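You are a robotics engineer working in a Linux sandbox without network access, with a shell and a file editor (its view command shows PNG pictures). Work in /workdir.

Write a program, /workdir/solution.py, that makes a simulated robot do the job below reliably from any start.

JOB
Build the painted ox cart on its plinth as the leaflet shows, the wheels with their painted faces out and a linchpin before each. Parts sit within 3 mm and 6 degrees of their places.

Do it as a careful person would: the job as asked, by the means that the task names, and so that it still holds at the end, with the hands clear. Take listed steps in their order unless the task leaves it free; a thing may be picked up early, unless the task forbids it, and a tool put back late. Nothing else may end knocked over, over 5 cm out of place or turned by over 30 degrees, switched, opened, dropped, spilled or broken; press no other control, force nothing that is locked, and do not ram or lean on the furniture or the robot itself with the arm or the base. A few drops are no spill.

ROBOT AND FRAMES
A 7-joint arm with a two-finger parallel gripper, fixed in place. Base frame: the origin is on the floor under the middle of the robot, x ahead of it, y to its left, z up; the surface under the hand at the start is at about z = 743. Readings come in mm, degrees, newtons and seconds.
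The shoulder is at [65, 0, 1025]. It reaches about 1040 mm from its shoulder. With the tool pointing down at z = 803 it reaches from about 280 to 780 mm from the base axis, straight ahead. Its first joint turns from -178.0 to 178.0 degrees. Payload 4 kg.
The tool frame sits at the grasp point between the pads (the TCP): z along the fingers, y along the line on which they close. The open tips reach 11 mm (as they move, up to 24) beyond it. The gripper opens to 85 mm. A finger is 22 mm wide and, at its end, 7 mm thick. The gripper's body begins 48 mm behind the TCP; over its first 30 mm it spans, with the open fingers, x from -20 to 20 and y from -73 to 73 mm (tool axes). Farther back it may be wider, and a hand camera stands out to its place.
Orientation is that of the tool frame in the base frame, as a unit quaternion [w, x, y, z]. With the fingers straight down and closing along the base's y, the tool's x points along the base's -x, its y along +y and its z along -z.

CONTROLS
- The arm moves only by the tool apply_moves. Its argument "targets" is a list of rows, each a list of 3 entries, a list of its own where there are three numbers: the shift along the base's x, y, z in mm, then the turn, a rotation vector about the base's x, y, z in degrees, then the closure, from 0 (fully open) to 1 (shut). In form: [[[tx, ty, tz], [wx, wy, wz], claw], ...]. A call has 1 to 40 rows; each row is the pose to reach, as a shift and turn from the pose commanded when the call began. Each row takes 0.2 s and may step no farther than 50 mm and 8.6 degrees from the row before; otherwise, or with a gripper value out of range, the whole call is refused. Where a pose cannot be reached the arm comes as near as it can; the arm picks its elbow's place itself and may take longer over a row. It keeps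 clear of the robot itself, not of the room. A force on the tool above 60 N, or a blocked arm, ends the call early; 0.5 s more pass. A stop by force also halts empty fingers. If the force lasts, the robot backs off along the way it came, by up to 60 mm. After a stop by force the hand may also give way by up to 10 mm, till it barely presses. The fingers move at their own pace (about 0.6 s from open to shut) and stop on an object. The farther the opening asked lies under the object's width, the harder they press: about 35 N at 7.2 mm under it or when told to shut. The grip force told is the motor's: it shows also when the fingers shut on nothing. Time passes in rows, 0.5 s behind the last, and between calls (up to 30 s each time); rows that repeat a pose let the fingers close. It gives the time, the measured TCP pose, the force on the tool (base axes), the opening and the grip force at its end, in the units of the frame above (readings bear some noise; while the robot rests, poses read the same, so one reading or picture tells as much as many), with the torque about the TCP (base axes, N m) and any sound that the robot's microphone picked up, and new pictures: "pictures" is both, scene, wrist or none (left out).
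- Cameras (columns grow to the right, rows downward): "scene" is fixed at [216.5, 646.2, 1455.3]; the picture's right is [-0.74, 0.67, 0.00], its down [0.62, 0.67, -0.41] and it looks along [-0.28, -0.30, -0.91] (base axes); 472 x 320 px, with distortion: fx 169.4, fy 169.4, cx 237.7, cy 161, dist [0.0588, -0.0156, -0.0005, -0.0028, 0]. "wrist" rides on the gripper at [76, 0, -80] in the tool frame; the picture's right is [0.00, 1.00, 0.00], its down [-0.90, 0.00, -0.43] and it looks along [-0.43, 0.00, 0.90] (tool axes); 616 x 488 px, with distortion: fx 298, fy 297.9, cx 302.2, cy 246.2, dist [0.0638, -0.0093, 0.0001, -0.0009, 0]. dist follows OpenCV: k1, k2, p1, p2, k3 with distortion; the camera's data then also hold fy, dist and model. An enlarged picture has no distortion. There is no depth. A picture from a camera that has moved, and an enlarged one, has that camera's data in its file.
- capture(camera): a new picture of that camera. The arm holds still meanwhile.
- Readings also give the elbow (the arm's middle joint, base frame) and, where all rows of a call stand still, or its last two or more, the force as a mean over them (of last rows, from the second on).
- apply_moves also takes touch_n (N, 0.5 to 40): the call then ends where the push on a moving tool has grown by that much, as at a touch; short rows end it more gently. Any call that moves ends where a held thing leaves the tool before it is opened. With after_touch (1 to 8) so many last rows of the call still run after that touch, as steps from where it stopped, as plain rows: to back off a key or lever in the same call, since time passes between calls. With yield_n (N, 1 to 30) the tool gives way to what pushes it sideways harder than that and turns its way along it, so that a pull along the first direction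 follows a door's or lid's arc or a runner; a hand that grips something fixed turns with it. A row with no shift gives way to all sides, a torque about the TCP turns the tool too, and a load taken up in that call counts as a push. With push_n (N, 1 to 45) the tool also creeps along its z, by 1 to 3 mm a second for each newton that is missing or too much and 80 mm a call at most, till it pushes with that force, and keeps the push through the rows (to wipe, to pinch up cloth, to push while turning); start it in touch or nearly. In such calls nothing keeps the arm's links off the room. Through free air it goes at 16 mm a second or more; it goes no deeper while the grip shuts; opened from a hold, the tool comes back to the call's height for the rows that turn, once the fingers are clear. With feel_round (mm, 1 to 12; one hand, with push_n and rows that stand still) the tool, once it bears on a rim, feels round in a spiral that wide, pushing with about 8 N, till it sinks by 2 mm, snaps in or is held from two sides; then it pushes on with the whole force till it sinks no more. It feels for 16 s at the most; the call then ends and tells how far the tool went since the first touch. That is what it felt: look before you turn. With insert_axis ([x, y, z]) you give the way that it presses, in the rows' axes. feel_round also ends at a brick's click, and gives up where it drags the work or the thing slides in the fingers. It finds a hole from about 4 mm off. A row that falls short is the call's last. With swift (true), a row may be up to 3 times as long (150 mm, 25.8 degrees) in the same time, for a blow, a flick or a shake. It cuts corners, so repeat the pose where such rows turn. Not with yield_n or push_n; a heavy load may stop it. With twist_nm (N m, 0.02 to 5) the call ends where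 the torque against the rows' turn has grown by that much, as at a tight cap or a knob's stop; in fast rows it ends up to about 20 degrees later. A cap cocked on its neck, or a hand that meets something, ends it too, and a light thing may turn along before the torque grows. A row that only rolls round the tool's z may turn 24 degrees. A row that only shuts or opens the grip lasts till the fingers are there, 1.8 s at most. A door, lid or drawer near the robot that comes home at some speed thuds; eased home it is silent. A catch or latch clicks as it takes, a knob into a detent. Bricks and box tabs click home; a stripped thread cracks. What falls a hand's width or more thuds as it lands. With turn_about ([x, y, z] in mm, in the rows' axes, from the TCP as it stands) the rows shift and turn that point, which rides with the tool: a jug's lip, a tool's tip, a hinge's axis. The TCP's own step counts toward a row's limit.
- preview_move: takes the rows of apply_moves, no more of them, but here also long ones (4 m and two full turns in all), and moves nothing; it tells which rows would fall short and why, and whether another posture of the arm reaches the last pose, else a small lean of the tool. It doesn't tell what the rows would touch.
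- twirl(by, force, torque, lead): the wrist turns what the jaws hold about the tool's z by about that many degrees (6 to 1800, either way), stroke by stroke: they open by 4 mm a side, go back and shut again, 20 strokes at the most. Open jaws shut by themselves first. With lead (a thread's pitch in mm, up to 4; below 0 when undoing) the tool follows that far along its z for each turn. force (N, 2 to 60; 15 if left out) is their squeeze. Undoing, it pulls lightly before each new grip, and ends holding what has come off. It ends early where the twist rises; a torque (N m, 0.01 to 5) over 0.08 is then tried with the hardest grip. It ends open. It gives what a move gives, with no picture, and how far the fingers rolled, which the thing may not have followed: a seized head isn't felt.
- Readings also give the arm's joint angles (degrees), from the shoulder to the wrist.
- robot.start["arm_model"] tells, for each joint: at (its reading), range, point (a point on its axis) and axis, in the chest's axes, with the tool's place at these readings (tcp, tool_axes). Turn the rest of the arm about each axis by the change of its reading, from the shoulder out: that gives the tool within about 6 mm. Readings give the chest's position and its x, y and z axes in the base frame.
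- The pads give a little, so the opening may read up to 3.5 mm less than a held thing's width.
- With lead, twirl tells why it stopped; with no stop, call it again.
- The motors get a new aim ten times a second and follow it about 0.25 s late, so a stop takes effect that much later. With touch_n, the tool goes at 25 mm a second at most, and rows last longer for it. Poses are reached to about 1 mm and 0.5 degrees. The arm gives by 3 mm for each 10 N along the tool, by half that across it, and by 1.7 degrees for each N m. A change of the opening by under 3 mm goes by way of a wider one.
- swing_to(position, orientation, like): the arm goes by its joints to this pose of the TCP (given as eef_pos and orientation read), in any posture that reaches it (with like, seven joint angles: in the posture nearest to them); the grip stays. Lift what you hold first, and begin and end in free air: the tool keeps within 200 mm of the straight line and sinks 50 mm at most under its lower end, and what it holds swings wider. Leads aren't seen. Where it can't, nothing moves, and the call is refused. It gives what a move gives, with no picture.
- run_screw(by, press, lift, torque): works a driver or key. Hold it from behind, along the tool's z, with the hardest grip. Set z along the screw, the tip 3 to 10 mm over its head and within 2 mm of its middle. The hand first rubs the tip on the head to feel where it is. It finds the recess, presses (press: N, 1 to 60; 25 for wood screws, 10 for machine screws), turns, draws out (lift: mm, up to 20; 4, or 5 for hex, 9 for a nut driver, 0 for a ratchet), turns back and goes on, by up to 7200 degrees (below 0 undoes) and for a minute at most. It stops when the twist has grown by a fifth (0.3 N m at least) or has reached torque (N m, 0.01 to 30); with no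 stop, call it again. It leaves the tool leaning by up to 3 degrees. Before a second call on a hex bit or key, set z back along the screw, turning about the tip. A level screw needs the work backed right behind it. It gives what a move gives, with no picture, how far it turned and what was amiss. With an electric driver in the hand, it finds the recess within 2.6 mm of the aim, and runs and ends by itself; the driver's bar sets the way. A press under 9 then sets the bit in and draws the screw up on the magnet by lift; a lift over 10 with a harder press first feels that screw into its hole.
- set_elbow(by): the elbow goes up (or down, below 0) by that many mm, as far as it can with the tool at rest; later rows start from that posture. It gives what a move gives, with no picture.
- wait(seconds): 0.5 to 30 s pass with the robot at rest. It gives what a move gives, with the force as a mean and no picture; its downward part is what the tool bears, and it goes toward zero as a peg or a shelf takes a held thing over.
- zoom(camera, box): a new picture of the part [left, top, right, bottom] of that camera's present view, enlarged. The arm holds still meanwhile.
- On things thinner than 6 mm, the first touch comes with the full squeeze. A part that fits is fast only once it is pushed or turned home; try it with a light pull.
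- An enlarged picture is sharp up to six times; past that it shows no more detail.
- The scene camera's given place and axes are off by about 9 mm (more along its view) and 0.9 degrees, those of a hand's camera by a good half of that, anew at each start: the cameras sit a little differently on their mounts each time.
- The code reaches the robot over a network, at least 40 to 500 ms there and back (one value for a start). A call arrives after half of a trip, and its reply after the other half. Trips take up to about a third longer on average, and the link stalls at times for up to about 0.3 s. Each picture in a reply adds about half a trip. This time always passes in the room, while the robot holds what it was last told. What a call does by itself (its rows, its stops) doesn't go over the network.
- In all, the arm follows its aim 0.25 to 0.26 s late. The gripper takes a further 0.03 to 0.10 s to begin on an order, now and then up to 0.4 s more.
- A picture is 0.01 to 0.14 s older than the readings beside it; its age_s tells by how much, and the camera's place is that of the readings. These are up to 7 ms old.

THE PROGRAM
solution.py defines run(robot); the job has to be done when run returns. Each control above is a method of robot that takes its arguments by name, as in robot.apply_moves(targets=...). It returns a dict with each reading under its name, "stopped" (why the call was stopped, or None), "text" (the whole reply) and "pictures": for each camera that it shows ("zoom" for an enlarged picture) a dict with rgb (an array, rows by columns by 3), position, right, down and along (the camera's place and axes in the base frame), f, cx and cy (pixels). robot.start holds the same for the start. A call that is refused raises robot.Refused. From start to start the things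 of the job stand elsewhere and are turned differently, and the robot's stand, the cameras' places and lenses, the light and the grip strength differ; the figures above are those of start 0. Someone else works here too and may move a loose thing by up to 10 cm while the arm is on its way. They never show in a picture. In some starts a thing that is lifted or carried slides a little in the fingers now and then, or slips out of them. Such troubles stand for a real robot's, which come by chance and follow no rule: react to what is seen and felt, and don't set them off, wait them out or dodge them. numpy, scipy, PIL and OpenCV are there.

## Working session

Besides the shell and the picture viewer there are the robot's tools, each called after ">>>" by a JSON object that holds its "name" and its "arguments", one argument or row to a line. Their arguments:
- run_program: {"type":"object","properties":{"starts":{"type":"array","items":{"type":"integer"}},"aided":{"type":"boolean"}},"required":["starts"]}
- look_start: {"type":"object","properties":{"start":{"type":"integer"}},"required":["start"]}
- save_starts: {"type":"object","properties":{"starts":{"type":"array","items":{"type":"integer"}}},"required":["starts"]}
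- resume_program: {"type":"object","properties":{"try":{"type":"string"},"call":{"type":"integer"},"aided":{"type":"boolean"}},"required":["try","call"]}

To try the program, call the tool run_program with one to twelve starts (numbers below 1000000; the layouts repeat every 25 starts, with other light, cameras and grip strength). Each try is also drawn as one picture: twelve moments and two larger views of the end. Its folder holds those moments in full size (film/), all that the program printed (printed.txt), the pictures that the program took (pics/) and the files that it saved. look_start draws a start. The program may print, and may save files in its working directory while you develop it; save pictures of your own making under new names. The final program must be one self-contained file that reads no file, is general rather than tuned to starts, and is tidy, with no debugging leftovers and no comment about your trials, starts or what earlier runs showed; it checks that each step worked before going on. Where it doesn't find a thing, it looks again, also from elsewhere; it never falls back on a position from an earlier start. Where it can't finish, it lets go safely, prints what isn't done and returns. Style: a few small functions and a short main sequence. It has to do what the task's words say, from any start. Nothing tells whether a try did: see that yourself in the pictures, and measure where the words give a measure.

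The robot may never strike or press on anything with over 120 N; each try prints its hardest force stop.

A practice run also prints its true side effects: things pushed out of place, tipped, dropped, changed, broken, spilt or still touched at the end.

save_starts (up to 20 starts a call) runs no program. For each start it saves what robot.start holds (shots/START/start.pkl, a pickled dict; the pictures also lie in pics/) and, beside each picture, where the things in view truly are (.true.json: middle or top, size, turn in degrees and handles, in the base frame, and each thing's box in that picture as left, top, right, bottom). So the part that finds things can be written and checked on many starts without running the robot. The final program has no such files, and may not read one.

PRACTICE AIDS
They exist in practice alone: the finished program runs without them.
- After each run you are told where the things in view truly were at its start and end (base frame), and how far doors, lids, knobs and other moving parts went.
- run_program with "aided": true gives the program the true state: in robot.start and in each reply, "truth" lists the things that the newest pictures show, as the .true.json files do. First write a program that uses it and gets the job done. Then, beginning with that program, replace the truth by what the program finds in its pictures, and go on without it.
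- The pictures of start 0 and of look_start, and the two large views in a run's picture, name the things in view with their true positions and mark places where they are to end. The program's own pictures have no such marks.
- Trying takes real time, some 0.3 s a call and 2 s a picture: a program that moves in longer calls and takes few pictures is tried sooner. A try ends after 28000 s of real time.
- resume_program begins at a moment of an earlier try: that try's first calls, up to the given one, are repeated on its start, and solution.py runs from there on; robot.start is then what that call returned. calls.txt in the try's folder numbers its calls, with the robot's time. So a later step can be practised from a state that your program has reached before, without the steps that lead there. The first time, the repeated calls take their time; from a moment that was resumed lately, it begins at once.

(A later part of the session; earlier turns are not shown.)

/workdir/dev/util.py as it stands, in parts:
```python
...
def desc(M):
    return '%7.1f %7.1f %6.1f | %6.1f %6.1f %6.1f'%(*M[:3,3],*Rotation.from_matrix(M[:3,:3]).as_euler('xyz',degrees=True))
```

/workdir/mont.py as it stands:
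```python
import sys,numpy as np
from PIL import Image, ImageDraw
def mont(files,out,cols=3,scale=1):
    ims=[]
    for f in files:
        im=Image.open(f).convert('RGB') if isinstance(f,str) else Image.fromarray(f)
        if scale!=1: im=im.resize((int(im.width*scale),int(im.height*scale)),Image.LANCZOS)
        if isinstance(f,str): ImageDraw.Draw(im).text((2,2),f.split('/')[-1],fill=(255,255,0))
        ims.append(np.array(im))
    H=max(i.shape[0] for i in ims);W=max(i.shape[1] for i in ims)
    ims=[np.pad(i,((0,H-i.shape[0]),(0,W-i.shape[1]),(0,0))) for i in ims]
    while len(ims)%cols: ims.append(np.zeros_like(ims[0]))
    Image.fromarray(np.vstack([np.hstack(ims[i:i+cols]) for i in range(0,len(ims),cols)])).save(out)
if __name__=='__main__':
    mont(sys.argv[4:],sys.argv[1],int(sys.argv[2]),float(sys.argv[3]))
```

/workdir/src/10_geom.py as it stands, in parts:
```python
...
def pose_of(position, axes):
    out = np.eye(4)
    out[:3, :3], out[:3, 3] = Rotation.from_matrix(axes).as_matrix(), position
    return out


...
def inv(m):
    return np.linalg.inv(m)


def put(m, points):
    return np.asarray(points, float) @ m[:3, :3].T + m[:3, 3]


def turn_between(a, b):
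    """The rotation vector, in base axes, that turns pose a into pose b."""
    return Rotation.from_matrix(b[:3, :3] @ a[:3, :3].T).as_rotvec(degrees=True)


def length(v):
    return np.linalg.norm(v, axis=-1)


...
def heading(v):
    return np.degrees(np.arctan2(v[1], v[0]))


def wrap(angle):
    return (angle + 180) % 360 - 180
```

View /workdir/start0/pics/000_scene.png

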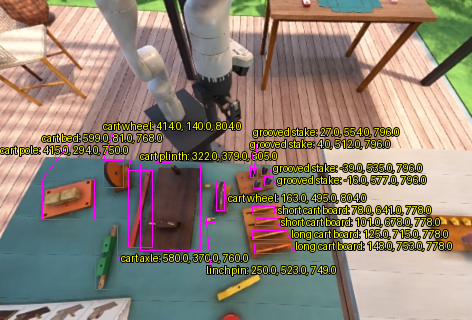

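View /workdir/start0/pics/000_wrist.png

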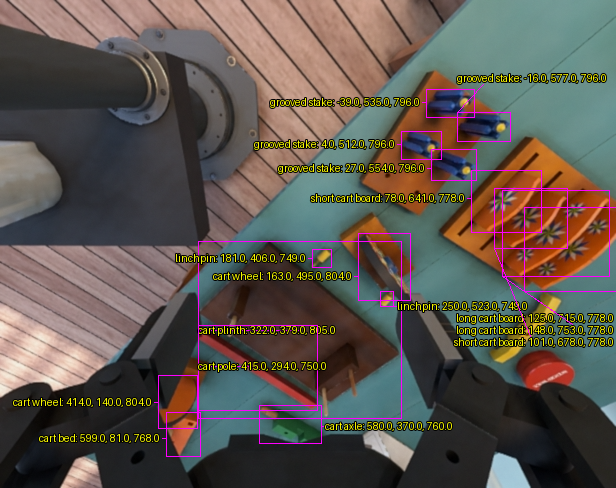

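```bash
cd /workdir; python -c "
import pickle,numpy as np
np.set_printoptions(suppress=True,precision=3,linewidth=160)
for i in (0,2,7,17):
    s=pickle.load(open(f'shots/{i}/start.pkl','rb'))
    print(i,s['eef_pos'],s['orientation'],s['joint angles'],s['chest position'],s['chest axes'])
    if i in (0,7):
        for k,v in s['arm_model'].items(): print(k,np.array(v) if not isinstance(v,str) else v)
        print({k:v for k,v in s['pictures']['wrist'].items() if k!='rgb'})
print(s['text'])
"; cat runs/008_start2/calls.txt | head -20; ls runs/008_start2
```

```text
0 [39.4, 374.3, 1071.5] [0.0, 0.0, 1.0, 0.0] [92.5, 9.0, -0.5, 91.9, 0.1, 79.1, 87.0] [-0.1, 0.0, 1024.7] [[1.0, 0.0002, 0.0], [-0.0002, 1.0, 0.0], [0.0, 0.0, 1.0]]
at [92.51  9.02 -0.5  91.86  0.08 79.08 86.99]
range [[-175.  175.]
 [-126.  126.]
 [-175.  175.]
 [   2.  145.]
 [-175.  175.]
 [-117.  117.]
 [-175.  175.]]
point [[  60.     0.  -128.4]
 [  65.4    0.2    0. ]
 [  70.3   33.5  207.8]
 [  62.5   66.1  415.6]
 [  45.3  270.2  376.2]
 [  39.7  374.   356.2]
 [  39.5  374.2  188.8]]
axis [[ 0.     0.     1.   ]
 [-0.999 -0.044  0.   ]
 [ 0.007 -0.157 -0.988]
 [-0.999 -0.052  0.001]
 [ 0.052 -0.981  0.189]
 [-0.999 -0.053  0.   ]
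 [ 0.    -0.001  1.   ]]
slides [False False False False False False False]
tcp [ 39.5 374.3  46.7]
tool_axes [[-1.    -0.     0.   ]
 [-0.     1.     0.001]
 [-0.     0.001 -1.   ]]
{'position': array([ -37.9,  373.9, 1152.8]), 'right': array([ 0.001,  1.   , -0.   ]), 'down': array([ 0.902, -0.001,  0.431]), 'along': array([ 0.431, -0.001, -0.902]), 'f': 298.0, 'cx': 302.2, 'cy': 246.2, 'fy': 297.9, 'dist': array([ 0.064, -0.009,  0.   , -0.001,  0.   ]), 'model': 'radial', 'age_s': 0.084}
2 [449.8, 305.4, 1044.8] [0.0, 0.001, 1.0, 0.001] [32.5, 26.4, -9.0, 72.7, 4.0, 81.1, 138.8] [-0.0, -0.0, 1024.8] [[1.0, -0.0004, 0.0], [0.0004, 1.0, 0.0], [0.0, 0.0, 1.0]]
7 [543.2, -6.5, 989.4] [0.0, 0.0, 1.0, 0.0] [-31.3, 36.0, -53.2, 81.6, 28.9, 76.7, 156.8] [0.0, -0.0, 1024.8] [[1.0, 0.0002, 0.0], [-0.0002, 1.0, 0.0], [0.0, 0.0, 1.0]]
at [-31.27  36.01 -53.24  81.61  28.95  76.68 156.76]
range [[-175.  175.]
 [-126.  126.]
 [-175.  175.]
 [   2.  145.]
 [-175.  175.]
 [-117.  117.]
 [-175.  175.]]
point [[  60.     0.  -128.4]
 [  57.2   -4.6    0. ]
 [ 159.6  -74.2  170.2]
 [ 263.8 -133.   343.4]
 [ 448.6  -47.6  298.4]
 [ 543.2   -6.7  274.1]
 [ 543.2   -6.5  106.6]]
axis [[ 0.     0.     1.   ]
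 [ 0.519  0.855  0.   ]
 [-0.502  0.305 -0.809]
 [-0.243  0.848  0.471]
 [-0.894 -0.384  0.23 ]
 [-0.395  0.919  0.   ]
 [-0.    -0.     1.   ]]
slides [False False False False False False False]
tcp [543.3  -6.5 -35.4]
tool_axes [[-1. -0. -0.]
 [-0.  1.  0.]
 [ 0.  0. -1.]]
{'position': array([ 466.4,   -5.3, 1071.5]), 'right': array([-0.   ,  1.   ,  0.001]), 'down': array([ 0.902, -0.   ,  0.431]), 'along': array([ 0.431,  0.001, -0.902]), 'f': 298.0, 'cx': 302.2, 'cy': 246.2, 'fy': 297.9, 'dist': array([ 0.064, -0.009,  0.   , -0.001,  0.   ]), 'model': 'radial', 'age_s': 0.098}
17 [229.8, 398.5, 1037.2] [0.0, 0.0, 1.0, 0.0] [66.5, 17.8, -0.4, 86.7, 0.1, 75.5, 113.2] [0.1, -0.0, 1024.7] [[1.0, 0.0, 0.0], [0.0, 1.0, 0.0], [0.0, 0.0, 1.0]]
time: 0.0
eef_pos: [229.8, 398.5, 1037.2]
orientation: [0.0, 0.0, 1.0, 0.0]
ft_force: [-0.5, 0.4, 0.3]
ft_torque: [0.0, 0.02, 0.0]
gripper_width: 85.2
grasp_force: 0.1
joint angles: [66.5, 17.8, -0.4, 86.7, 0.1, 75.5, 113.2]
elbow: [114.5, 115.1, 1424.5]
chest position: [0.1, -0.0, 1024.7]
chest axes: [[1.0, 0.0, 0.0], [0.0, 1.0, 0.0], [0.0, 0.0, 1.0]]
1 5.0 s swing_to
2 6.1 s wait
3 6.1 s zoom
4 18.8 s swing_to
5 19.9 s wait
6 19.9 s zoom
7 24.1 s swing_to
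8 25.1 s wait
9 25.2 s zoom
10 31.1 s swing_to
11 32.1 s wait
12 32.2 s zoom
13 34.0 s swing_to
14 35.0 s wait
15 35.0 s zoom
16 36.9 s swing_to
17 37.9 s wait
18 37.9 s zoom
19 41.9 s swing_to
20 42.9 s wait
calls.txt
film
film.png
log.pkl
pics
printed.txt
solution.py
```

```bash
cd /workdir; cat > src/40_arm.py <<'EOF'
# ---------------------------------------------------------------- the arm

class Setback(Exception):
    """A step did not go as planned."""


def facing_down(yaw, pitch=0.0):
    """The tool's axes with its x toward yaw; a pitch swings the fingers toward that side."""
    return pose(rz=yaw) @ pose(rx=180) @ pose(ry=pitch)


class Arm:
    """The robot's controls in terms of poses, and a model of the arm with its elbow up."""

    def __init__(self, robot):
        self.robot, self.reading, self.closure = robot, robot.start, 0.0
        model = robot.start["arm_model"]
        points = np.array(model["point"])
        self.shoulder = np.r_[points[0, :2], points[1, 2]] + robot.start["chest position"]
        self.links = length(np.array([points[3] - points[1], points[5] - points[3], model["tcp"] - points[5]]))
        self.limits = np.array(model["range"], float) + [8, -8]
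        self.limits[3] = 19, self.limits[3, 1] + 4

    @property
    def pose(self):
        turn = Rotation.from_quat(np.roll(self.reading["orientation"], -1))
        return pose_of(self.reading["eef_pos"], turn.as_matrix())

    @property
    def width(self):
        return self.reading["gripper_width"]

    def joints(self, tool):
        upper, fore, hand = self.links
        wrist = tool[:3, 3] - hand * tool[:3, 2] - self.shoulder
        bend = np.arccos(np.clip((wrist @ wrist - upper ** 2 - fore ** 2) / (2 * upper * fore), -1, 1))
        lean = np.arctan2(length(wrist[:2]), wrist[2]) - np.arctan2(fore * np.sin(bend), upper + fore * np.cos(bend))
        rest = (pose(ry=np.degrees(lean + bend), rz=heading(wrist)).T @ tool)[:3, :3]
        roll = wrap(2 * heading(rest[:2, 2])) / 2
        rest = pose(rz=-roll)[:3, :3] @ rest
        return np.array([heading(wrist), np.degrees(lean), 0, np.degrees(bend), -roll,
                         heading(rest[[2, 0], 2]), wrap(heading(rest[1, [1, 0]] * [-1, 1]))])

    def tool_at(self, joints):
        at = pose(*self.shoulder)
        for roll, bend, link in zip(joints[0:6:2] * [1, -1, -1], joints[1::2], self.links):
            at = at @ pose(ry=bend, rz=roll) @ pose(z=link)
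        return at @ pose(rz=180 - joints[6])

    def reaches(self, tool):
        joints = self.joints(tool)
        return ((joints > self.limits[:, 0]) & (joints < self.limits[:, 1])).all()

    def call(self, control, **arguments):
        try:
            self.reading = getattr(self.robot, control)(**arguments)
        except self.robot.Refused as refusal:
            raise Setback(f"{control} was refused: {refusal}") from None
        return self.reading["stopped"]

    def swing(self, tool):
        turn = Rotation.from_matrix(tool[:3, :3]).as_quat()
        stopped = self.call("swing_to", position=tool[:3, 3].tolist(), orientation=np.roll(turn, 1).tolist(),
                            like=self.joints(tool).tolist())
        if stopped:
            raise Setback(f"a swing was stopped: {stopped}")

    def move(self, tool, step=20.0, **options):
        """Goes straight to a pose in rows of about step mm; tells why it stopped early, if it did."""
        shift, turn = tool[:3, 3] - self.pose[:3, 3], turn_between(self.pose, tool)
        count = int(min(max(length(shift) / step, length(turn) / 5) + 1, 40))
        rows = [[(shift * t).tolist(), (turn * t).tolist(), self.closure] for t in np.arange(1, count + 1) / count]
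        return self.call("apply_moves", targets=rows, **options)

    def grip(self, width):
        self.closure = float(np.clip(1 - width / 85, 0, 1))
        self.call("apply_moves", targets=[[[0, 0, 0], [0, 0, 0], self.closure]] * 2)


EOF
cat > dev/t2.py <<'EOF'
from util import *
class R: start=pickle.load(open('../shots/0/start.pkl','rb'))
a=Arm(R); print(a.links,a.shoulder,a.joints(a.pose),R.start['joint angles'])
for i in (0,2,7,17):
    s=pickle.load(open(f'../shots/{i}/start.pkl','rb')); print(desc(a.tool_at(np.array(s['joint angles']))),s['eef_pos'])
L=pickle.load(open('../runs/008_start2/log.pkl','rb'))
for l in L[:24:2]:
    a.reading=l['r']; j=a.joints(a.pose); print(j.round(1),l['r']['joint angles'],np.abs(a.tool_at(j)-a.pose).max().round(4))
print({k:v for k,v in L[0]['pic'].items() if k!='rgb'}, repr(L[0]['pic']['right'].tolist()))
EOF
cd dev; python t2.py
```

```text
[420.8  314.41 309.5 ] [  59.9    0.  1024.7] [93.13  9.04  0.   91.83 -0.   79.13 86.87] [92.5, 9.0, -0.5, 91.9, 0.1, 79.1, 87.0]
   40.9   374.1 1071.4 |  180.0    0.0 -180.0 [39.4, 374.3, 1071.5]
  451.8   305.7 1044.0 |  179.9    0.1  180.0 [449.8, 305.4, 1044.8]
  552.4    -7.9  983.3 |  180.0   -0.0  180.0 [543.2, -6.5, 989.4]
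  230.4   398.0 1037.1 |  180.0   -0.0 -179.9 [229.8, 398.5, 1037.2]
[ 39.4  65.1   0.   32.8  28.1 102.7  55. ] [39.4, 65.1, 0.5, 32.7, 27.8, 102.7, 55.3] 0.0
[ 61.5  29.5   0.  126.1 -79.2 -51.9  27.9] [59.8, 29.7, -2.0, 126.1, 101.0, 52.9, -152.0] 0.0
[ 45.3  22.7   0.  105.5  30.1  38.3 -69.1] [46.1, 22.7, 1.2, 105.5, 29.6, 38.0, -68.6] 0.0
[ -9.5  25.9   0.  103.9 -32.1  71.9 -45.2] [-9.0, 25.8, 1.0, 104.1, -32.4, 72.1, -44.7] 0.0
[ 50.2  -7.1   0.  137.7  33.7  42.3 -85.9] [52.0, -7.1, 1.9, 137.8, 34.1, 42.3, -86.0] 0.0
[-6.7 31.5  0.  98.2 37.  55.7 68.8] [-6.6, 31.6, 0.4, 98.1, 36.7, 55.7, 69.2] 0.0
[-78.7  49.5   0.   93.5 -75.   69.5 140.1] [-79.6, 49.6, -1.2, 93.4, -74.3, 68.9, 140.0] 0.0
{'position': array([599.5, 373.5, 927.8]), 'right': array([ 1.  ,  0.05, -0.  ]), 'down': array([ 0.03, -0.5 ,  0.87]), 'along': array([ 0.05, -0.87, -0.5 ]), 'f': 781.7, 'cx': 309.3, 'cy': 271.3, 'age_s': 0.019} [0.9986, 0.0542, -0.0009]
```

```bash
cd /workdir; cat > dev/g1.py <<'EOF'
import pickle
CAMERA = pose_of([77, 0, -82], np.c_[[0, 1, 0], [-0.9023, 0, -0.431], [-0.431, 0, 0.9023]])
def run(robot):
    arm = Arm(robot); log=[]; truth={}
    def snap(tag):
        r=robot.capture(camera='wrist'); pic=r['pictures']['wrist']
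        log.append(dict(tag=tag,pic=pic,tool=arm.pose,truth=r.get('truth'),time=arm.reading['time']))
        for t in r.get('truth') or []: truth[t['name']]=t
    for az in (92,58,24,-10,-44):
        eye=put(pose(60,0,0,rz=az),[500,0,1250])
        t=facing_down(az,25.5); t[:3,3]=eye-put(t,CAMERA[:3,3])
        arm.swing(t); snap('survey')
    c=np.array(truth['cart plinth']['centre'],float); c[2]=780; az=heading(c-arm.shoulder)
    for rel,pitch,d in ((-90,0,280),(0,50,280),(0,0,230),(90,0,280)):
        t=facing_down(az+rel,pitch)@CAMERA; t[:3,3]=c-d*t[:3,2]; t=t@inv(CAMERA)
        if arm.reaches(t): arm.swing(t); snap('cal')
        else: print('no reach',rel,pitch,arm.joints(t))
    pickle.dump(log,open('log.pkl','wb'))
EOF
cat src/10_geom.py src/40_arm.py dev/g1.py > solution.py
```

```text
(no output)
```

>>> {"name": "run_program", "arguments": {
  "starts": [0,1,4,7],
  "aided": true
}}

```text
start 0: the program ran to its end; ended at 32 s after 16 calls; force stops 0; side effects: none; picture: runs/010_start0/film.png
truly, at the start (base frame, mm): cart plinth middle [322.0, 379.0, 805.0], turned -44.0 degrees; cart axle middle [580.0, 370.0, 760.0], turned -129.0 degrees; cart pole middle [415.0, 294.0, 750.0], turned -42.0 degrees; cart bed middle [599.0, 81.0, 768.0], turned 64.0 degrees; cart wheel middle [163.0, 495.0, 804.0], turned 130.0 degrees; cart wheel middle [414.0, 140.0, 804.0], turned 156.0 degrees; linchpin middle [181.0, 406.0, 749.0], turned -133.0 degrees; linchpin middle [250.0, 523.0, 749.0], turned 61.0 degrees; grooved stake middle [-39.0, 535.0, 796.0], turned -29.0 degrees; grooved stake middle [-16.0, 577.0, 796.0], turned -29.0 degrees; grooved stake middle [4.0, 512.0, 796.0], turned -29.0 degrees; grooved stake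 middle [27.0, 554.0, 796.0], turned -29.0 degrees; long cart board middle [125.0, 715.0, 778.0], turned -32.0 degrees; short cart board middle [78.0, 641.0, 778.0], turned -32.0 degrees; long cart board middle [148.0, 753.0, 778.0], turned -32.0 degrees; short cart board middle [101.0, 678.0, 778.0], turned -32.0 degrees
truly, at the end (base frame, mm): cart plinth middle [322.0, 379.0, 805.0], turned -44.0 degrees; cart axle middle [580.0, 370.0, 760.0], turned -129.0 degrees; cart pole middle [415.0, 294.0, 750.0], turned -42.0 degrees; cart bed middle [599.0, 81.0, 768.0], turned 64.0 degrees; cart wheel middle [163.0, 495.0, 804.0], turned 130.0 degrees; cart wheel middle [414.0, 140.0, 804.0], turned 156.0 degrees; linchpin middle [181.0, 406.0, 749.0], turned -133.0 degrees; linchpin middle [250.0, 523.0, 749.0], turned 61.0 degrees; grooved stake middle [-39.0, 535.0, 796.0], turned -29.0 degrees; grooved stake middle [-16.0, 577.0, 796.0], turned -29.0 degrees; grooved stake middle [4.0, 512.0, 796.0], turned -29.0 degrees; grooved stake middle [27.0, 554.0, 796.0], turned -29.0 degrees; long cart board middle [125.0, 715.0, 778.0], turned -32.0 degrees; short cart board middle [78.0, 641.0, 778.0], turned -32.0 degrees; long cart board middle [148.0, 753.0, 778.0], turned -32.0 degrees; short cart board middle [101.0, 678.0, 778.0], turned -32.0 degrees
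no reach 0 50 [ 5.53339430e+01  1.26988258e+01  0.00000000e+00  1.62089860e+02
 -5.68434189e-14 -4.47886853e+01  0.00000000e+00]

start 1: the program crashed; ended at 0 s after 1 calls; force stops 0; side effects: none; picture: runs/010_start1/film.png
truly, at the start (base frame, mm): cart plinth middle [430.0, 288.0, 805.0], turned -45.0 degrees; cart axle middle [650.0, 248.0, 760.0], turned 43.0 degrees; cart pole middle [589.0, 256.0, 750.0], turned -48.0 degrees; cart bed middle [796.0, 61.0, 768.0], turned 26.0 degrees; cart wheel middle [276.0, 351.0, 804.0], turned 149.0 degrees; cart wheel middle [573.0, 52.0, 804.0], turned 169.0 degrees; linchpin middle [39.0, 556.0, 749.0], turned 99.0 degrees; linchpin middle [221.0, 263.0, 749.0], turned 134.0 degrees; grooved stake middle [76.0, 453.0, 796.0], turned -35.0 degrees; grooved stake middle [104.0, 492.0, 796.0], turned -35.0 degrees; grooved stake middle [116.0, 425.0, 796.0], turned -35.0 degrees; grooved stake middle [143.0, 465.0, 796.0], turned -35.0 degrees; long cart board middle [326.0, 640.0, 778.0], turned -15.0 degrees; short cart board middle [304.0, 555.0, 778.0], turned -15.0 degrees; long cart board middle [338.0, 683.0, 778.0], turned -15.0 degrees; short cart board middle [315.0, 598.0, 778.0], turned -15.0 degrees
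truly, at the end (base frame, mm): cart plinth middle [430.0, 288.0, 805.0], turned -45.0 degrees; cart axle middle [650.0, 248.0, 760.0], turned 43.0 degrees; cart pole middle [589.0, 256.0, 750.0], turned -48.0 degrees; cart bed middle [796.0, 61.0, 768.0], turned 26.0 degrees; cart wheel middle [276.0, 351.0, 804.0], turned 149.0 degrees; cart wheel middle [573.0, 52.0, 804.0], turned 169.0 degrees; linchpin middle [39.0, 556.0, 749.0], turned 99.0 degrees; linchpin middle [221.0, 263.0, 749.0], turned 134.0 degrees; grooved stake middle [76.0, 453.0, 796.0], turned -35.0 degrees; grooved stake middle [104.0, 492.0, 796.0], turned -35.0 degrees; grooved stake middle [116.0, 425.0, 796.0], turned -35.0 degrees; grooved stake middle [143.0, 465.0, 796.0], turned -35.0 degrees; long cart board middle [326.0, 640.0, 778.0], turned -15.0 degrees; short cart board middle [304.0, 555.0, 778.0], turned -15.0 degrees; long cart board middle [338.0, 683.0, 778.0], turned -15.0 degrees; short cart board middle [315.0, 598.0, 778.0], turned -15.0 degrees
Traceback (most recent call last):
  File "solution.py", line 159, in run
    arm.swing(t); snap('survey')
    ~~~~~~~~~^^^
  File "solution.py", line 131, in swing
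    stopped = self.call("swing_to", position=tool[:3, 3].tolist(), orientation=np.roll(turn, 1).tolist(),
  File "solution.py", line 126, in call
    raise Setback(f"{control} was refused: {refusal}") from None
<run_path>.Setback: swing_to was refused: it found no way there; nothing moved

start 4: the program ran to its end; ended at 32 s after 16 calls; force stops 0; side effects: none; picture: runs/010_start4/film.png
truly, at the start (base frame, mm): cart plinth middle [394.0, 394.0, 805.0], turned -45.0 degrees; cart axle middle [627.0, 273.0, 760.0], turned 55.0 degrees; cart pole middle [514.0, 320.0, 750.0], turned -36.0 degrees; cart bed middle [661.0, 136.0, 768.0], turned 148.0 degrees; cart wheel middle [182.0, 444.0, 804.0], turned 131.0 degrees; cart wheel middle [481.0, 159.0, 804.0], turned 132.0 degrees; linchpin middle [339.0, 547.0, 749.0], turned -25.0 degrees; linchpin middle [213.0, 378.0, 749.0], turned -160.0 degrees; grooved stake middle [15.0, 589.0, 796.0], turned -36.0 degrees; grooved stake middle [43.0, 627.0, 796.0], turned -36.0 degrees; grooved stake middle [54.0, 560.0, 796.0], turned -36.0 degrees; grooved stake middle [82.0, 599.0, 796.0], turned -36.0 degrees; long cart board middle [275.0, 710.0, 778.0], turned -15.0 degrees; short cart board middle [253.0, 625.0, 778.0], turned -15.0 degrees; long cart board middle [286.0, 752.0, 778.0], turned -15.0 degrees; short cart board middle [264.0, 667.0, 778.0], turned -15.0 degrees
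truly, at the end (base frame, mm): cart plinth middle [394.0, 394.0, 805.0], turned -45.0 degrees; cart axle middle [627.0, 273.0, 760.0], turned 55.0 degrees; cart pole middle [514.0, 320.0, 750.0], turned -36.0 degrees; cart bed middle [661.0, 136.0, 768.0], turned 148.0 degrees; cart wheel middle [182.0, 444.0, 804.0], turned 131.0 degrees; cart wheel middle [481.0, 159.0, 804.0], turned 132.0 degrees; linchpin middle [339.0, 547.0, 749.0], turned -25.0 degrees; linchpin middle [213.0, 378.0, 749.0], turned -160.0 degrees; grooved stake middle [15.0, 589.0, 796.0], turned -36.0 degrees; grooved stake middle [43.0, 627.0, 796.0], turned -36.0 degrees; grooved stake middle [54.0, 560.0, 796.0], turned -36.0 degrees; grooved stake middle [82.0, 599.0, 796.0], turned -36.0 degrees; long cart board middle [275.0, 710.0, 778.0], turned -15.0 degrees; short cart board middle [253.0, 625.0, 778.0], turned -15.0 degrees; long cart board middle [286.0, 752.0, 778.0], turned -15.0 degrees; short cart board middle [264.0, 667.0, 778.0], turned -15.0 degrees
no reach 0 50 [ 49.73304019  15.55156259   0.         152.66700099  -0.
 -38.21856358   0.        ]

start 7: the program crashed; ended at 0 s after 1 calls; force stops 0; side effects: none; picture: runs/010_start7/film.png
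truly, at the start (base frame, mm): cart plinth middle [453.0, 227.0, 805.0], turned -43.0 degrees; cart axle middle [649.0, 53.0, 760.0], turned 123.0 degrees; cart pole middle [562.0, 155.0, 750.0], turned -44.0 degrees; cart bed middle [814.0, 69.0, 768.0], turned -126.0 degrees; cart wheel middle [267.0, 291.0, 804.0], turned 142.0 degrees; cart wheel middle [556.0, -2.0, 804.0], turned 145.0 degrees; linchpin middle [180.0, 307.0, 749.0], turned 58.0 degrees; linchpin middle [346.0, 378.0, 749.0], turned 3.0 degrees; grooved stake middle [80.0, 424.0, 796.0], turned -36.0 degrees; grooved stake middle [108.0, 463.0, 796.0], turned -36.0 degrees; grooved stake middle [118.0, 396.0, 796.0], turned -36.0 degrees; grooved stake middle [147.0, 435.0, 796.0], turned -36.0 degrees; long cart board middle [319.0, 574.0, 778.0], turned -55.0 degrees; short cart board middle [247.0, 523.0, 778.0], turned -55.0 degrees; long cart board middle [355.0, 600.0, 778.0], turned -55.0 degrees; short cart board middle [283.0, 549.0, 778.0], turned -55.0 degrees
truly, at the end (base frame, mm): cart plinth middle [453.0, 227.0, 805.0], turned -43.0 degrees; cart axle middle [649.0, 53.0, 760.0], turned 123.0 degrees; cart pole middle [562.0, 155.0, 750.0], turned -44.0 degrees; cart bed middle [814.0, 69.0, 768.0], turned -126.0 degrees; cart wheel middle [267.0, 291.0, 804.0], turned 142.0 degrees; cart wheel middle [556.0, -2.0, 804.0], turned 145.0 degrees; linchpin middle [180.0, 307.0, 749.0], turned 58.0 degrees; linchpin middle [346.0, 378.0, 749.0], turned 3.0 degrees; grooved stake middle [80.0, 424.0, 796.0], turned -36.0 degrees; grooved stake middle [108.0, 463.0, 796.0], turned -36.0 degrees; grooved stake middle [118.0, 396.0, 796.0], turned -36.0 degrees; grooved stake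 middle [147.0, 435.0, 796.0], turned -36.0 degrees; long cart board middle [319.0, 574.0, 778.0], turned -55.0 degrees; short cart board middle [247.0, 523.0, 778.0], turned -55.0 degrees; long cart board middle [355.0, 600.0, 778.0], turned -55.0 degrees; short cart board middle [283.0, 549.0, 778.0], turned -55.0 degrees
Traceback (most recent call last):
  File "solution.py", line 159, in run
    arm.swing(t); snap('survey')
    ~~~~~~~~~^^^
  File "solution.py", line 131, in swing
    stopped = self.call("swing_to", position=tool[:3, 3].tolist(), orientation=np.roll(turn, 1).tolist(),
  File "solution.py", line 126, in call
    raise Setback(f"{control} was refused: {refusal}") from None
<run_path>.Setback: swing_to was refused: it found no way there; nothing moved
```

```bash
ls /workdir/runs
```

```text
002_start1
004_start6
005_start6
006_start2
007_start2
008_start2
009_start2
010_start0
010_start1
010_start4
010_start7
```

```bash
cd /workdir; python - <<'EOF'
import re
s=open('src/40_arm.py').read()
a=s.index('    def swing(self, tool):'); b=s.index('    def move(self')
s=s[:a]+'''    def swing(self, tool):
        """Goes to a pose by the joints, in legs that stay near their chords."""
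        start, end = np.array(self.reading["joint angles"]), self.joints(tool)
        legs = int(length((end - start) * [1, 0.7, 0.7, 0.7, 0.6, 0.6, 0]) / 70) + 1
        for joints in np.linspace(start, end, legs + 1)[1:]:
            via = self.tool_at(joints)
            turn = np.roll(Rotation.from_matrix(via[:3, :3]).as_quat(), 1)
            if self.call("swing_to", position=via[:3, 3].tolist(), orientation=turn.tolist(), like=joints.tolist()):
                raise Setback(f"a swing was stopped: {self.reading['stopped']}")

'''+s[b:]
open('src/40_arm.py','w').write(s)
s=open('dev/g1.py').read()
s=s.replace("((-90,0,280),(0,50,280),(0,0,230),(90,0,280))","((-90,0,280),(-90,45,280),(0,0,230),(90,0,280))").replace("else: print('no reach',rel,pitch,arm.joints(t))","else: print('no reach',rel,pitch)")
open('dev/g1.py','w').write(s)
EOF
cat src/10_geom.py src/40_arm.py dev/g1.py > solution.py; python mont.py tmp/a.png 3 0.8 runs/010_start0/pics/*[1-9]_wrist.png runs/010_start0/pics/*10_wrist.png 2>/dev/null; ls runs/010_start0/pics
```

```text
000_scene.json
000_scene.png
000_wrist.json
000_wrist.png
003_wrist.json
003_wrist.png
005_wrist.json
005_wrist.png
008_wrist.json
008_wrist.png
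010_wrist.json
010_wrist.png
013_wrist.json
013_wrist.png
016_wrist.json
016_wrist.png
019_wrist.json
019_wrist.png
022_wrist.json
022_wrist.png
```

>>> {"name": "run_program", "arguments": {
  "starts": [1,7,15,17,8,12],
  "aided": true
}}

```text
start 1: the program crashed; ended at 5 s after 2 calls; force stops 0; side effects: none; picture: runs/011_start1/film.png
truly, at the start (base frame, mm): cart plinth middle [430.0, 288.0, 805.0], turned -45.0 degrees; cart axle middle [650.0, 248.0, 760.0], turned 43.0 degrees; cart pole middle [589.0, 256.0, 750.0], turned -48.0 degrees; cart bed middle [796.0, 61.0, 768.0], turned 26.0 degrees; cart wheel middle [276.0, 351.0, 804.0], turned 149.0 degrees; cart wheel middle [573.0, 52.0, 804.0], turned 169.0 degrees; linchpin middle [39.0, 556.0, 749.0], turned 99.0 degrees; linchpin middle [221.0, 263.0, 749.0], turned 134.0 degrees; grooved stake middle [76.0, 453.0, 796.0], turned -35.0 degrees; grooved stake middle [104.0, 492.0, 796.0], turned -35.0 degrees; grooved stake middle [116.0, 425.0, 796.0], turned -35.0 degrees; grooved stake middle [143.0, 465.0, 796.0], turned -35.0 degrees; long cart board middle [326.0, 640.0, 778.0], turned -15.0 degrees; short cart board middle [304.0, 555.0, 778.0], turned -15.0 degrees; long cart board middle [338.0, 683.0, 778.0], turned -15.0 degrees; short cart board middle [315.0, 598.0, 778.0], turned -15.0 degrees
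truly, at the end (base frame, mm): cart plinth middle [430.0, 288.0, 805.0], turned -45.0 degrees; cart axle middle [650.0, 248.0, 760.0], turned 43.0 degrees; cart pole middle [589.0, 256.0, 750.0], turned -48.0 degrees; cart bed middle [796.0, 61.0, 768.0], turned 26.0 degrees; cart wheel middle [276.0, 351.0, 804.0], turned 149.0 degrees; cart wheel middle [573.0, 52.0, 804.0], turned 169.0 degrees; linchpin middle [39.0, 556.0, 749.0], turned 99.0 degrees; linchpin middle [221.0, 263.0, 749.0], turned 134.0 degrees; grooved stake middle [76.0, 453.0, 796.0], turned -35.0 degrees; grooved stake middle [104.0, 492.0, 796.0], turned -35.0 degrees; grooved stake middle [116.0, 425.0, 796.0], turned -35.0 degrees; grooved stake middle [143.0, 465.0, 796.0], turned -35.0 degrees; long cart board middle [326.0, 640.0, 778.0], turned -15.0 degrees; short cart board middle [304.0, 555.0, 778.0], turned -15.0 degrees; long cart board middle [338.0, 683.0, 778.0], turned -15.0 degrees; short cart board middle [315.0, 598.0, 778.0], turned -15.0 degrees
Traceback (most recent call last):
  File "solution.py", line 162, in run
    arm.swing(t); snap('survey')
    ~~~~~~~~~^^^
  File "solution.py", line 136, in swing
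    if self.call("swing_to", position=via[:3, 3].tolist(), orientation=turn.tolist(), like=joints.tolist()):
       ~~~~~~~~~^^^^^^^^^^^^^^^^^^^^^^^^^^^^^^^^^^^^^^^^^^^^^^^^^^^^^^^^^^^^^^^^^^^^^^^^^^^^^^^^^^^^^^^^^^^
  File "solution.py", line 126, in call
    raise Setback(f"{control} was refused: {refusal}") from None
<run_path>.Setback: swing_to was refused: it found no way there; nothing moved

start 7: the program crashed; ended at 5 s after 2 calls; force stops 0; side effects: none; picture: runs/011_start7/film.png
truly, at the start (base frame, mm): cart plinth middle [453.0, 227.0, 805.0], turned -43.0 degrees; cart axle middle [649.0, 53.0, 760.0], turned 123.0 degrees; cart pole middle [562.0, 155.0, 750.0], turned -44.0 degrees; cart bed middle [814.0, 69.0, 768.0], turned -126.0 degrees; cart wheel middle [267.0, 291.0, 804.0], turned 142.0 degrees; cart wheel middle [556.0, -2.0, 804.0], turned 145.0 degrees; linchpin middle [180.0, 307.0, 749.0], turned 58.0 degrees; linchpin middle [346.0, 378.0, 749.0], turned 3.0 degrees; grooved stake middle [80.0, 424.0, 796.0], turned -36.0 degrees; grooved stake middle [108.0, 463.0, 796.0], turned -36.0 degrees; grooved stake middle [118.0, 396.0, 796.0], turned -36.0 degrees; grooved stake middle [147.0, 435.0, 796.0], turned -36.0 degrees; long cart board middle [319.0, 574.0, 778.0], turned -55.0 degrees; short cart board middle [247.0, 523.0, 778.0], turned -55.0 degrees; long cart board middle [355.0, 600.0, 778.0], turned -55.0 degrees; short cart board middle [283.0, 549.0, 778.0], turned -55.0 degrees
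truly, at the end (base frame, mm): cart plinth middle [453.0, 227.0, 805.0], turned -43.0 degrees; cart axle middle [649.0, 53.0, 760.0], turned 123.0 degrees; cart pole middle [562.0, 155.0, 750.0], turned -44.0 degrees; cart bed middle [814.0, 69.0, 768.0], turned -126.0 degrees; cart wheel middle [267.0, 291.0, 804.0], turned 142.0 degrees; cart wheel middle [556.0, -2.0, 804.0], turned 145.0 degrees; linchpin middle [180.0, 307.0, 749.0], turned 58.0 degrees; linchpin middle [346.0, 378.0, 749.0], turned 3.0 degrees; grooved stake middle [80.0, 424.0, 796.0], turned -36.0 degrees; grooved stake middle [108.0, 463.0, 796.0], turned -36.0 degrees; grooved stake middle [118.0, 396.0, 796.0], turned -36.0 degrees; grooved stake middle [147.0, 435.0, 796.0], turned -36.0 degrees; long cart board middle [319.0, 574.0, 778.0], turned -55.0 degrees; short cart board middle [247.0, 523.0, 778.0], turned -55.0 degrees; long cart board middle [355.0, 600.0, 778.0], turned -55.0 degrees; short cart board middle [283.0, 549.0, 778.0], turned -55.0 degrees
Traceback (most recent call last):
  File "solution.py", line 162, in run
    arm.swing(t); snap('survey')
    ~~~~~~~~~^^^
  File "solution.py", line 136, in swing
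    if self.call("swing_to", position=via[:3, 3].tolist(), orientation=turn.tolist(), like=joints.tolist()):
       ~~~~~~~~~^^^^^^^^^^^^^^^^^^^^^^^^^^^^^^^^^^^^^^^^^^^^^^^^^^^^^^^^^^^^^^^^^^^^^^^^^^^^^^^^^^^^^^^^^^^
  File "solution.py", line 126, in call
    raise Setback(f"{control} was refused: {refusal}") from None
<run_path>.Setback: swing_to was refused: it found no way there; nothing moved

start 15: the program ran to its end; ended at 42 s after 18 calls; force stops 0; side effects: none; picture: runs/011_start15/film.png
truly, at the start (base frame, mm): cart plinth middle [508.0, -76.0, 805.0], turned -84.0 degrees; cart axle middle [715.0, -422.0, 760.0], turned 73.0 degrees; cart pole middle [427.0, -210.0, 750.0], turned -92.0 degrees; cart bed middle [465.0, -496.0, 768.0], turned -47.0 degrees; cart wheel middle [350.0, 78.0, 804.0], turned 90.0 degrees; cart wheel middle [413.0, -336.0, 804.0], turned 103.0 degrees; linchpin middle [339.0, 140.0, 749.0], turned -152.0 degrees; linchpin middle [711.0, 168.0, 749.0], turned 167.0 degrees; grooved stake middle [309.0, 301.0, 796.0], turned -79.0 degrees; grooved stake middle [357.0, 311.0, 796.0], turned -79.0 degrees; grooved stake middle [319.0, 254.0, 796.0], turned -79.0 degrees; grooved stake middle [366.0, 264.0, 796.0], turned -79.0 degrees; long cart board middle [562.0, 239.0, 778.0], turned -97.0 degrees; short cart board middle [475.0, 249.0, 778.0], turned -97.0 degrees; long cart board middle [606.0, 234.0, 778.0], turned -97.0 degrees; short cart board middle [518.0, 244.0, 778.0], turned -97.0 degrees
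truly, at the end (base frame, mm): cart plinth middle [508.0, -76.0, 805.0], turned -84.0 degrees; cart axle middle [715.0, -422.0, 760.0], turned 73.0 degrees; cart pole middle [427.0, -210.0, 750.0], turned -92.0 degrees; cart bed middle [465.0, -496.0, 768.0], turned -47.0 degrees; cart wheel middle [350.0, 78.0, 804.0], turned 90.0 degrees; cart wheel middle [413.0, -336.0, 804.0], turned 103.0 degrees; linchpin middle [339.0, 140.0, 749.0], turned -152.0 degrees; linchpin middle [711.0, 168.0, 749.0], turned 167.0 degrees; grooved stake middle [309.0, 301.0, 796.0], turned -79.0 degrees; grooved stake middle [357.0, 311.0, 796.0], turned -79.0 degrees; grooved stake middle [319.0, 254.0, 796.0], turned -79.0 degrees; grooved stake middle [366.0, 264.0, 796.0], turned -79.0 degrees; long cart board middle [562.0, 239.0, 778.0], turned -97.0 degrees; short cart board middle [475.0, 249.0, 778.0], turned -97.0 degrees; long cart board middle [606.0, 234.0, 778.0], turned -97.0 degrees; short cart board middle [518.0, 244.0, 778.0], turned -97.0 degrees

start 17: the program ran to its end; ended at 43 s after 19 calls; force stops 0; side effects: none; picture: runs/011_start17/film.png
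truly, at the start (base frame, mm): cart plinth middle [540.0, 320.0, 805.0], turned -43.0 degrees; cart axle middle [750.0, 88.0, 760.0], turned -48.0 degrees; cart pole middle [632.0, 200.0, 750.0], turned -45.0 degrees; cart bed middle [873.0, 187.0, 768.0], turned -175.0 degrees; cart wheel middle [320.0, 363.0, 804.0], turned 148.0 degrees; cart wheel middle [598.0, 66.0, 804.0], turned 149.0 degrees; linchpin middle [227.0, 320.0, 749.0], turned 84.0 degrees; linchpin middle [400.0, 415.0, 749.0], turned 64.0 degrees; grooved stake middle [137.0, 503.0, 796.0], turned -47.0 degrees; grooved stake middle [172.0, 536.0, 796.0], turned -47.0 degrees; grooved stake middle [170.0, 468.0, 796.0], turned -47.0 degrees; grooved stake middle [205.0, 501.0, 796.0], turned -47.0 degrees; long cart board middle [330.0, 607.0, 778.0], turned -35.0 degrees; short cart board middle [279.0, 535.0, 778.0], turned -35.0 degrees; long cart board middle [355.0, 642.0, 778.0], turned -35.0 degrees; short cart board middle [304.0, 571.0, 778.0], turned -35.0 degrees
truly, at the end (base frame, mm): cart plinth middle [540.0, 320.0, 805.0], turned -43.0 degrees; cart axle middle [750.0, 88.0, 760.0], turned -48.0 degrees; cart pole middle [632.0, 200.0, 750.0], turned -45.0 degrees; cart bed middle [873.0, 187.0, 768.0], turned -175.0 degrees; cart wheel middle [320.0, 363.0, 804.0], turned 148.0 degrees; cart wheel middle [598.0, 66.0, 804.0], turned 149.0 degrees; linchpin middle [227.0, 320.0, 749.0], turned 84.0 degrees; linchpin middle [400.0, 415.0, 749.0], turned 64.0 degrees; grooved stake middle [137.0, 503.0, 796.0], turned -47.0 degrees; grooved stake middle [172.0, 536.0, 796.0], turned -47.0 degrees; grooved stake middle [170.0, 468.0, 796.0], turned -47.0 degrees; grooved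 stake middle [205.0, 501.0, 796.0], turned -47.0 degrees; long cart board middle [330.0, 607.0, 778.0], turned -35.0 degrees; short cart board middle [279.0, 535.0, 778.0], turned -35.0 degrees; long cart board middle [355.0, 642.0, 778.0], turned -35.0 degrees; short cart board middle [304.0, 571.0, 778.0], turned -35.0 degrees

start 8: the program crashed; ended at 5 s after 2 calls; force stops 0; side effects: none; picture: runs/011_start8/film.png
truly, at the start (base frame, mm): cart plinth middle [530.0, 362.0, 805.0], turned -43.0 degrees; cart axle middle [695.0, 262.0, 760.0], turned 25.0 degrees; cart pole middle [598.0, 262.0, 750.0], turned -44.0 degrees; cart bed middle [775.0, 147.0, 768.0], turned 130.0 degrees; cart wheel middle [283.0, 410.0, 804.0], turned 125.0 degrees; cart wheel middle [601.0, 88.0, 804.0], turned 151.0 degrees; linchpin middle [427.0, 499.0, 749.0], turned -112.0 degrees; linchpin middle [196.0, 734.0, 749.0], turned -67.0 degrees; grooved stake middle [125.0, 509.0, 796.0], turned -36.0 degrees; grooved stake middle [153.0, 548.0, 796.0], turned -36.0 degrees; grooved stake middle [164.0, 481.0, 796.0], turned -36.0 degrees; grooved stake middle [192.0, 520.0, 796.0], turned -36.0 degrees; long cart board middle [351.0, 634.0, 778.0], turned -33.0 degrees; short cart board middle [302.0, 561.0, 778.0], turned -33.0 degrees; long cart board middle [375.0, 671.0, 778.0], turned -33.0 degrees; short cart board middle [326.0, 597.0, 778.0], turned -33.0 degrees
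truly, at the end (base frame, mm): cart plinth middle [530.0, 362.0, 805.0], turned -43.0 degrees; cart axle middle [695.0, 262.0, 760.0], turned 25.0 degrees; cart pole middle [598.0, 262.0, 750.0], turned -44.0 degrees; cart bed middle [775.0, 147.0, 768.0], turned 130.0 degrees; cart wheel middle [283.0, 410.0, 804.0], turned 125.0 degrees; cart wheel middle [601.0, 88.0, 804.0], turned 151.0 degrees; linchpin middle [427.0, 499.0, 749.0], turned -112.0 degrees; linchpin middle [196.0, 734.0, 749.0], turned -67.0 degrees; grooved stake middle [125.0, 509.0, 796.0], turned -36.0 degrees; grooved stake middle [153.0, 548.0, 796.0], turned -36.0 degrees; grooved stake middle [164.0, 481.0, 796.0], turned -36.0 degrees; grooved stake middle [192.0, 520.0, 796.0], turned -36.0 degrees; long cart board middle [351.0, 634.0, 778.0], turned -33.0 degrees; short cart board middle [302.0, 561.0, 778.0], turned -33.0 degrees; long cart board middle [375.0, 671.0, 778.0], turned -33.0 degrees; short cart board middle [326.0, 597.0, 778.0], turned -33.0 degrees
Traceback (most recent call last):
  File "solution.py", line 162, in run
    arm.swing(t); snap('survey')
    ~~~~~~~~~^^^
  File "solution.py", line 136, in swing
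    if self.call("swing_to", position=via[:3, 3].tolist(), orientation=turn.tolist(), like=joints.tolist()):
       ~~~~~~~~~^^^^^^^^^^^^^^^^^^^^^^^^^^^^^^^^^^^^^^^^^^^^^^^^^^^^^^^^^^^^^^^^^^^^^^^^^^^^^^^^^^^^^^^^^^^
  File "solution.py", line 126, in call
    raise Setback(f"{control} was refused: {refusal}") from None
<run_path>.Setback: swing_to was refused: it found no way there; nothing moved

start 12: the program ran to its end; ended at 38 s after 19 calls; force stops 0; side effects: none; picture: runs/011_start12/film.png
truly, at the start (base frame, mm): cart plinth middle [376.0, 361.0, 805.0], turned -41.0 degrees; cart axle middle [577.0, 254.0, 760.0], turned -126.0 degrees; cart pole middle [489.0, 277.0, 750.0], turned -46.0 degrees; cart bed middle [691.0, 74.0, 768.0], turned 60.0 degrees; cart wheel middle [244.0, 462.0, 804.0], turned 135.0 degrees; cart wheel middle [447.0, 128.0, 804.0], turned 131.0 degrees; linchpin middle [305.0, 544.0, 749.0], turned -26.0 degrees; linchpin middle [281.0, 576.0, 749.0], turned 147.0 degrees; grooved stake middle [-16.0, 537.0, 796.0], turned -45.0 degrees; grooved stake middle [18.0, 571.0, 796.0], turned -45.0 degrees; grooved stake middle [17.0, 503.0, 796.0], turned -45.0 degrees; grooved stake middle [52.0, 537.0, 796.0], turned -45.0 degrees; long cart board middle [164.0, 646.0, 778.0], turned -43.0 degrees; short cart board middle [103.0, 582.0, 778.0], turned -43.0 degrees; long cart board middle [194.0, 678.0, 778.0], turned -43.0 degrees; short cart board middle [133.0, 614.0, 778.0], turned -43.0 degrees
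truly, at the end (base frame, mm): cart plinth middle [376.0, 361.0, 805.0], turned -41.0 degrees; cart axle middle [577.0, 254.0, 760.0], turned -126.0 degrees; cart pole middle [489.0, 277.0, 750.0], turned -46.0 degrees; cart bed middle [691.0, 74.0, 768.0], turned 60.0 degrees; cart wheel middle [244.0, 462.0, 804.0], turned 135.0 degrees; cart wheel middle [447.0, 128.0, 804.0], turned 131.0 degrees; linchpin middle [305.0, 544.0, 749.0], turned -26.0 degrees; linchpin middle [281.0, 576.0, 749.0], turned 147.0 degrees; grooved stake middle [-16.0, 537.0, 796.0], turned -45.0 degrees; grooved stake middle [18.0, 571.0, 796.0], turned -45.0 degrees; grooved stake middle [17.0, 503.0, 796.0], turned -45.0 degrees; grooved stake middle [52.0, 537.0, 796.0], turned -45.0 degrees; long cart board middle [164.0, 646.0, 778.0], turned -43.0 degrees; short cart board middle [103.0, 582.0, 778.0], turned -43.0 degrees; long cart board middle [194.0, 678.0, 778.0], turned -43.0 degrees; short cart board middle [133.0, 614.0, 778.0], turned -43.0 degrees
```

```bash
cd /workdir; ls runs/011_start1/film; cat runs/011_start1/calls.txt; python mont.py tmp/a.png 3 1 shots/1/pics/000_scene.png shots/7/pics/000_scene.png shots/8/pics/000_scene.png shots/15/pics/000_scene.png shots/17/pics/000_scene.png shots/12/pics/000_scene.png; python -c "
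import pickle
for i in (1,7,8,15,17,12,0,4):
    s=pickle.load(open(f'shots/{i}/start.pkl','rb')); print(i,s['eef_pos'],s['joint angles'],s['pictures']['scene']['position'])"
```

```text
00_0s.png
01_0s.png
02_0s.png
03_0s.png
04_0s.png
05_0s.png
06_5s.png
07_5s.png
08_5s.png
09_5s.png
10_5s.png
11_5s.png
1 4.4 s swing_to
1 [416.5, 195.1, 1044.4] [1.3, 17.7, -36.8, 89.6, 10.8, 76.4, 140.7] [  51.9  644.2 1455.7]
7 [543.2, -6.5, 989.4] [-31.3, 36.0, -53.2, 81.6, 28.9, 76.7, 156.8] [  51.5  642.8 1456.6]
8 [435.3, 148.3, 1059.5] [-20.7, 23.5, -61.8, 87.4, 20.8, 81.6, 137.8] [  62.   501.4 1292.6]
15 [445.6, 310.8, 1059.2] [36.0, 25.9, -4.6, 70.5, 2.1, 83.6, 139.6] [  51.   642.2 1456.9]
17 [229.8, 398.5, 1037.2] [66.5, 17.8, -0.4, 86.7, 0.1, 75.5, 113.2] [ 401.9  645.1 1455.4]
12 [-19.3, 375.9, 1079.0] [90.7, 10.7, -13.6, 88.7, 2.5, 80.8, 75.6] [ 217.3  644.7 1455.7]
0 [39.4, 374.3, 1071.5] [92.5, 9.0, -0.5, 91.9, 0.1, 79.1, 87.0] [ 216.5  646.2 1455.3]
4 [-51.0, 372.9, 1088.5] [77.8, 13.7, -37.0, 85.9, 8.3, 83.1, 65.1] [ 398.6  645.3 1295.2]
```

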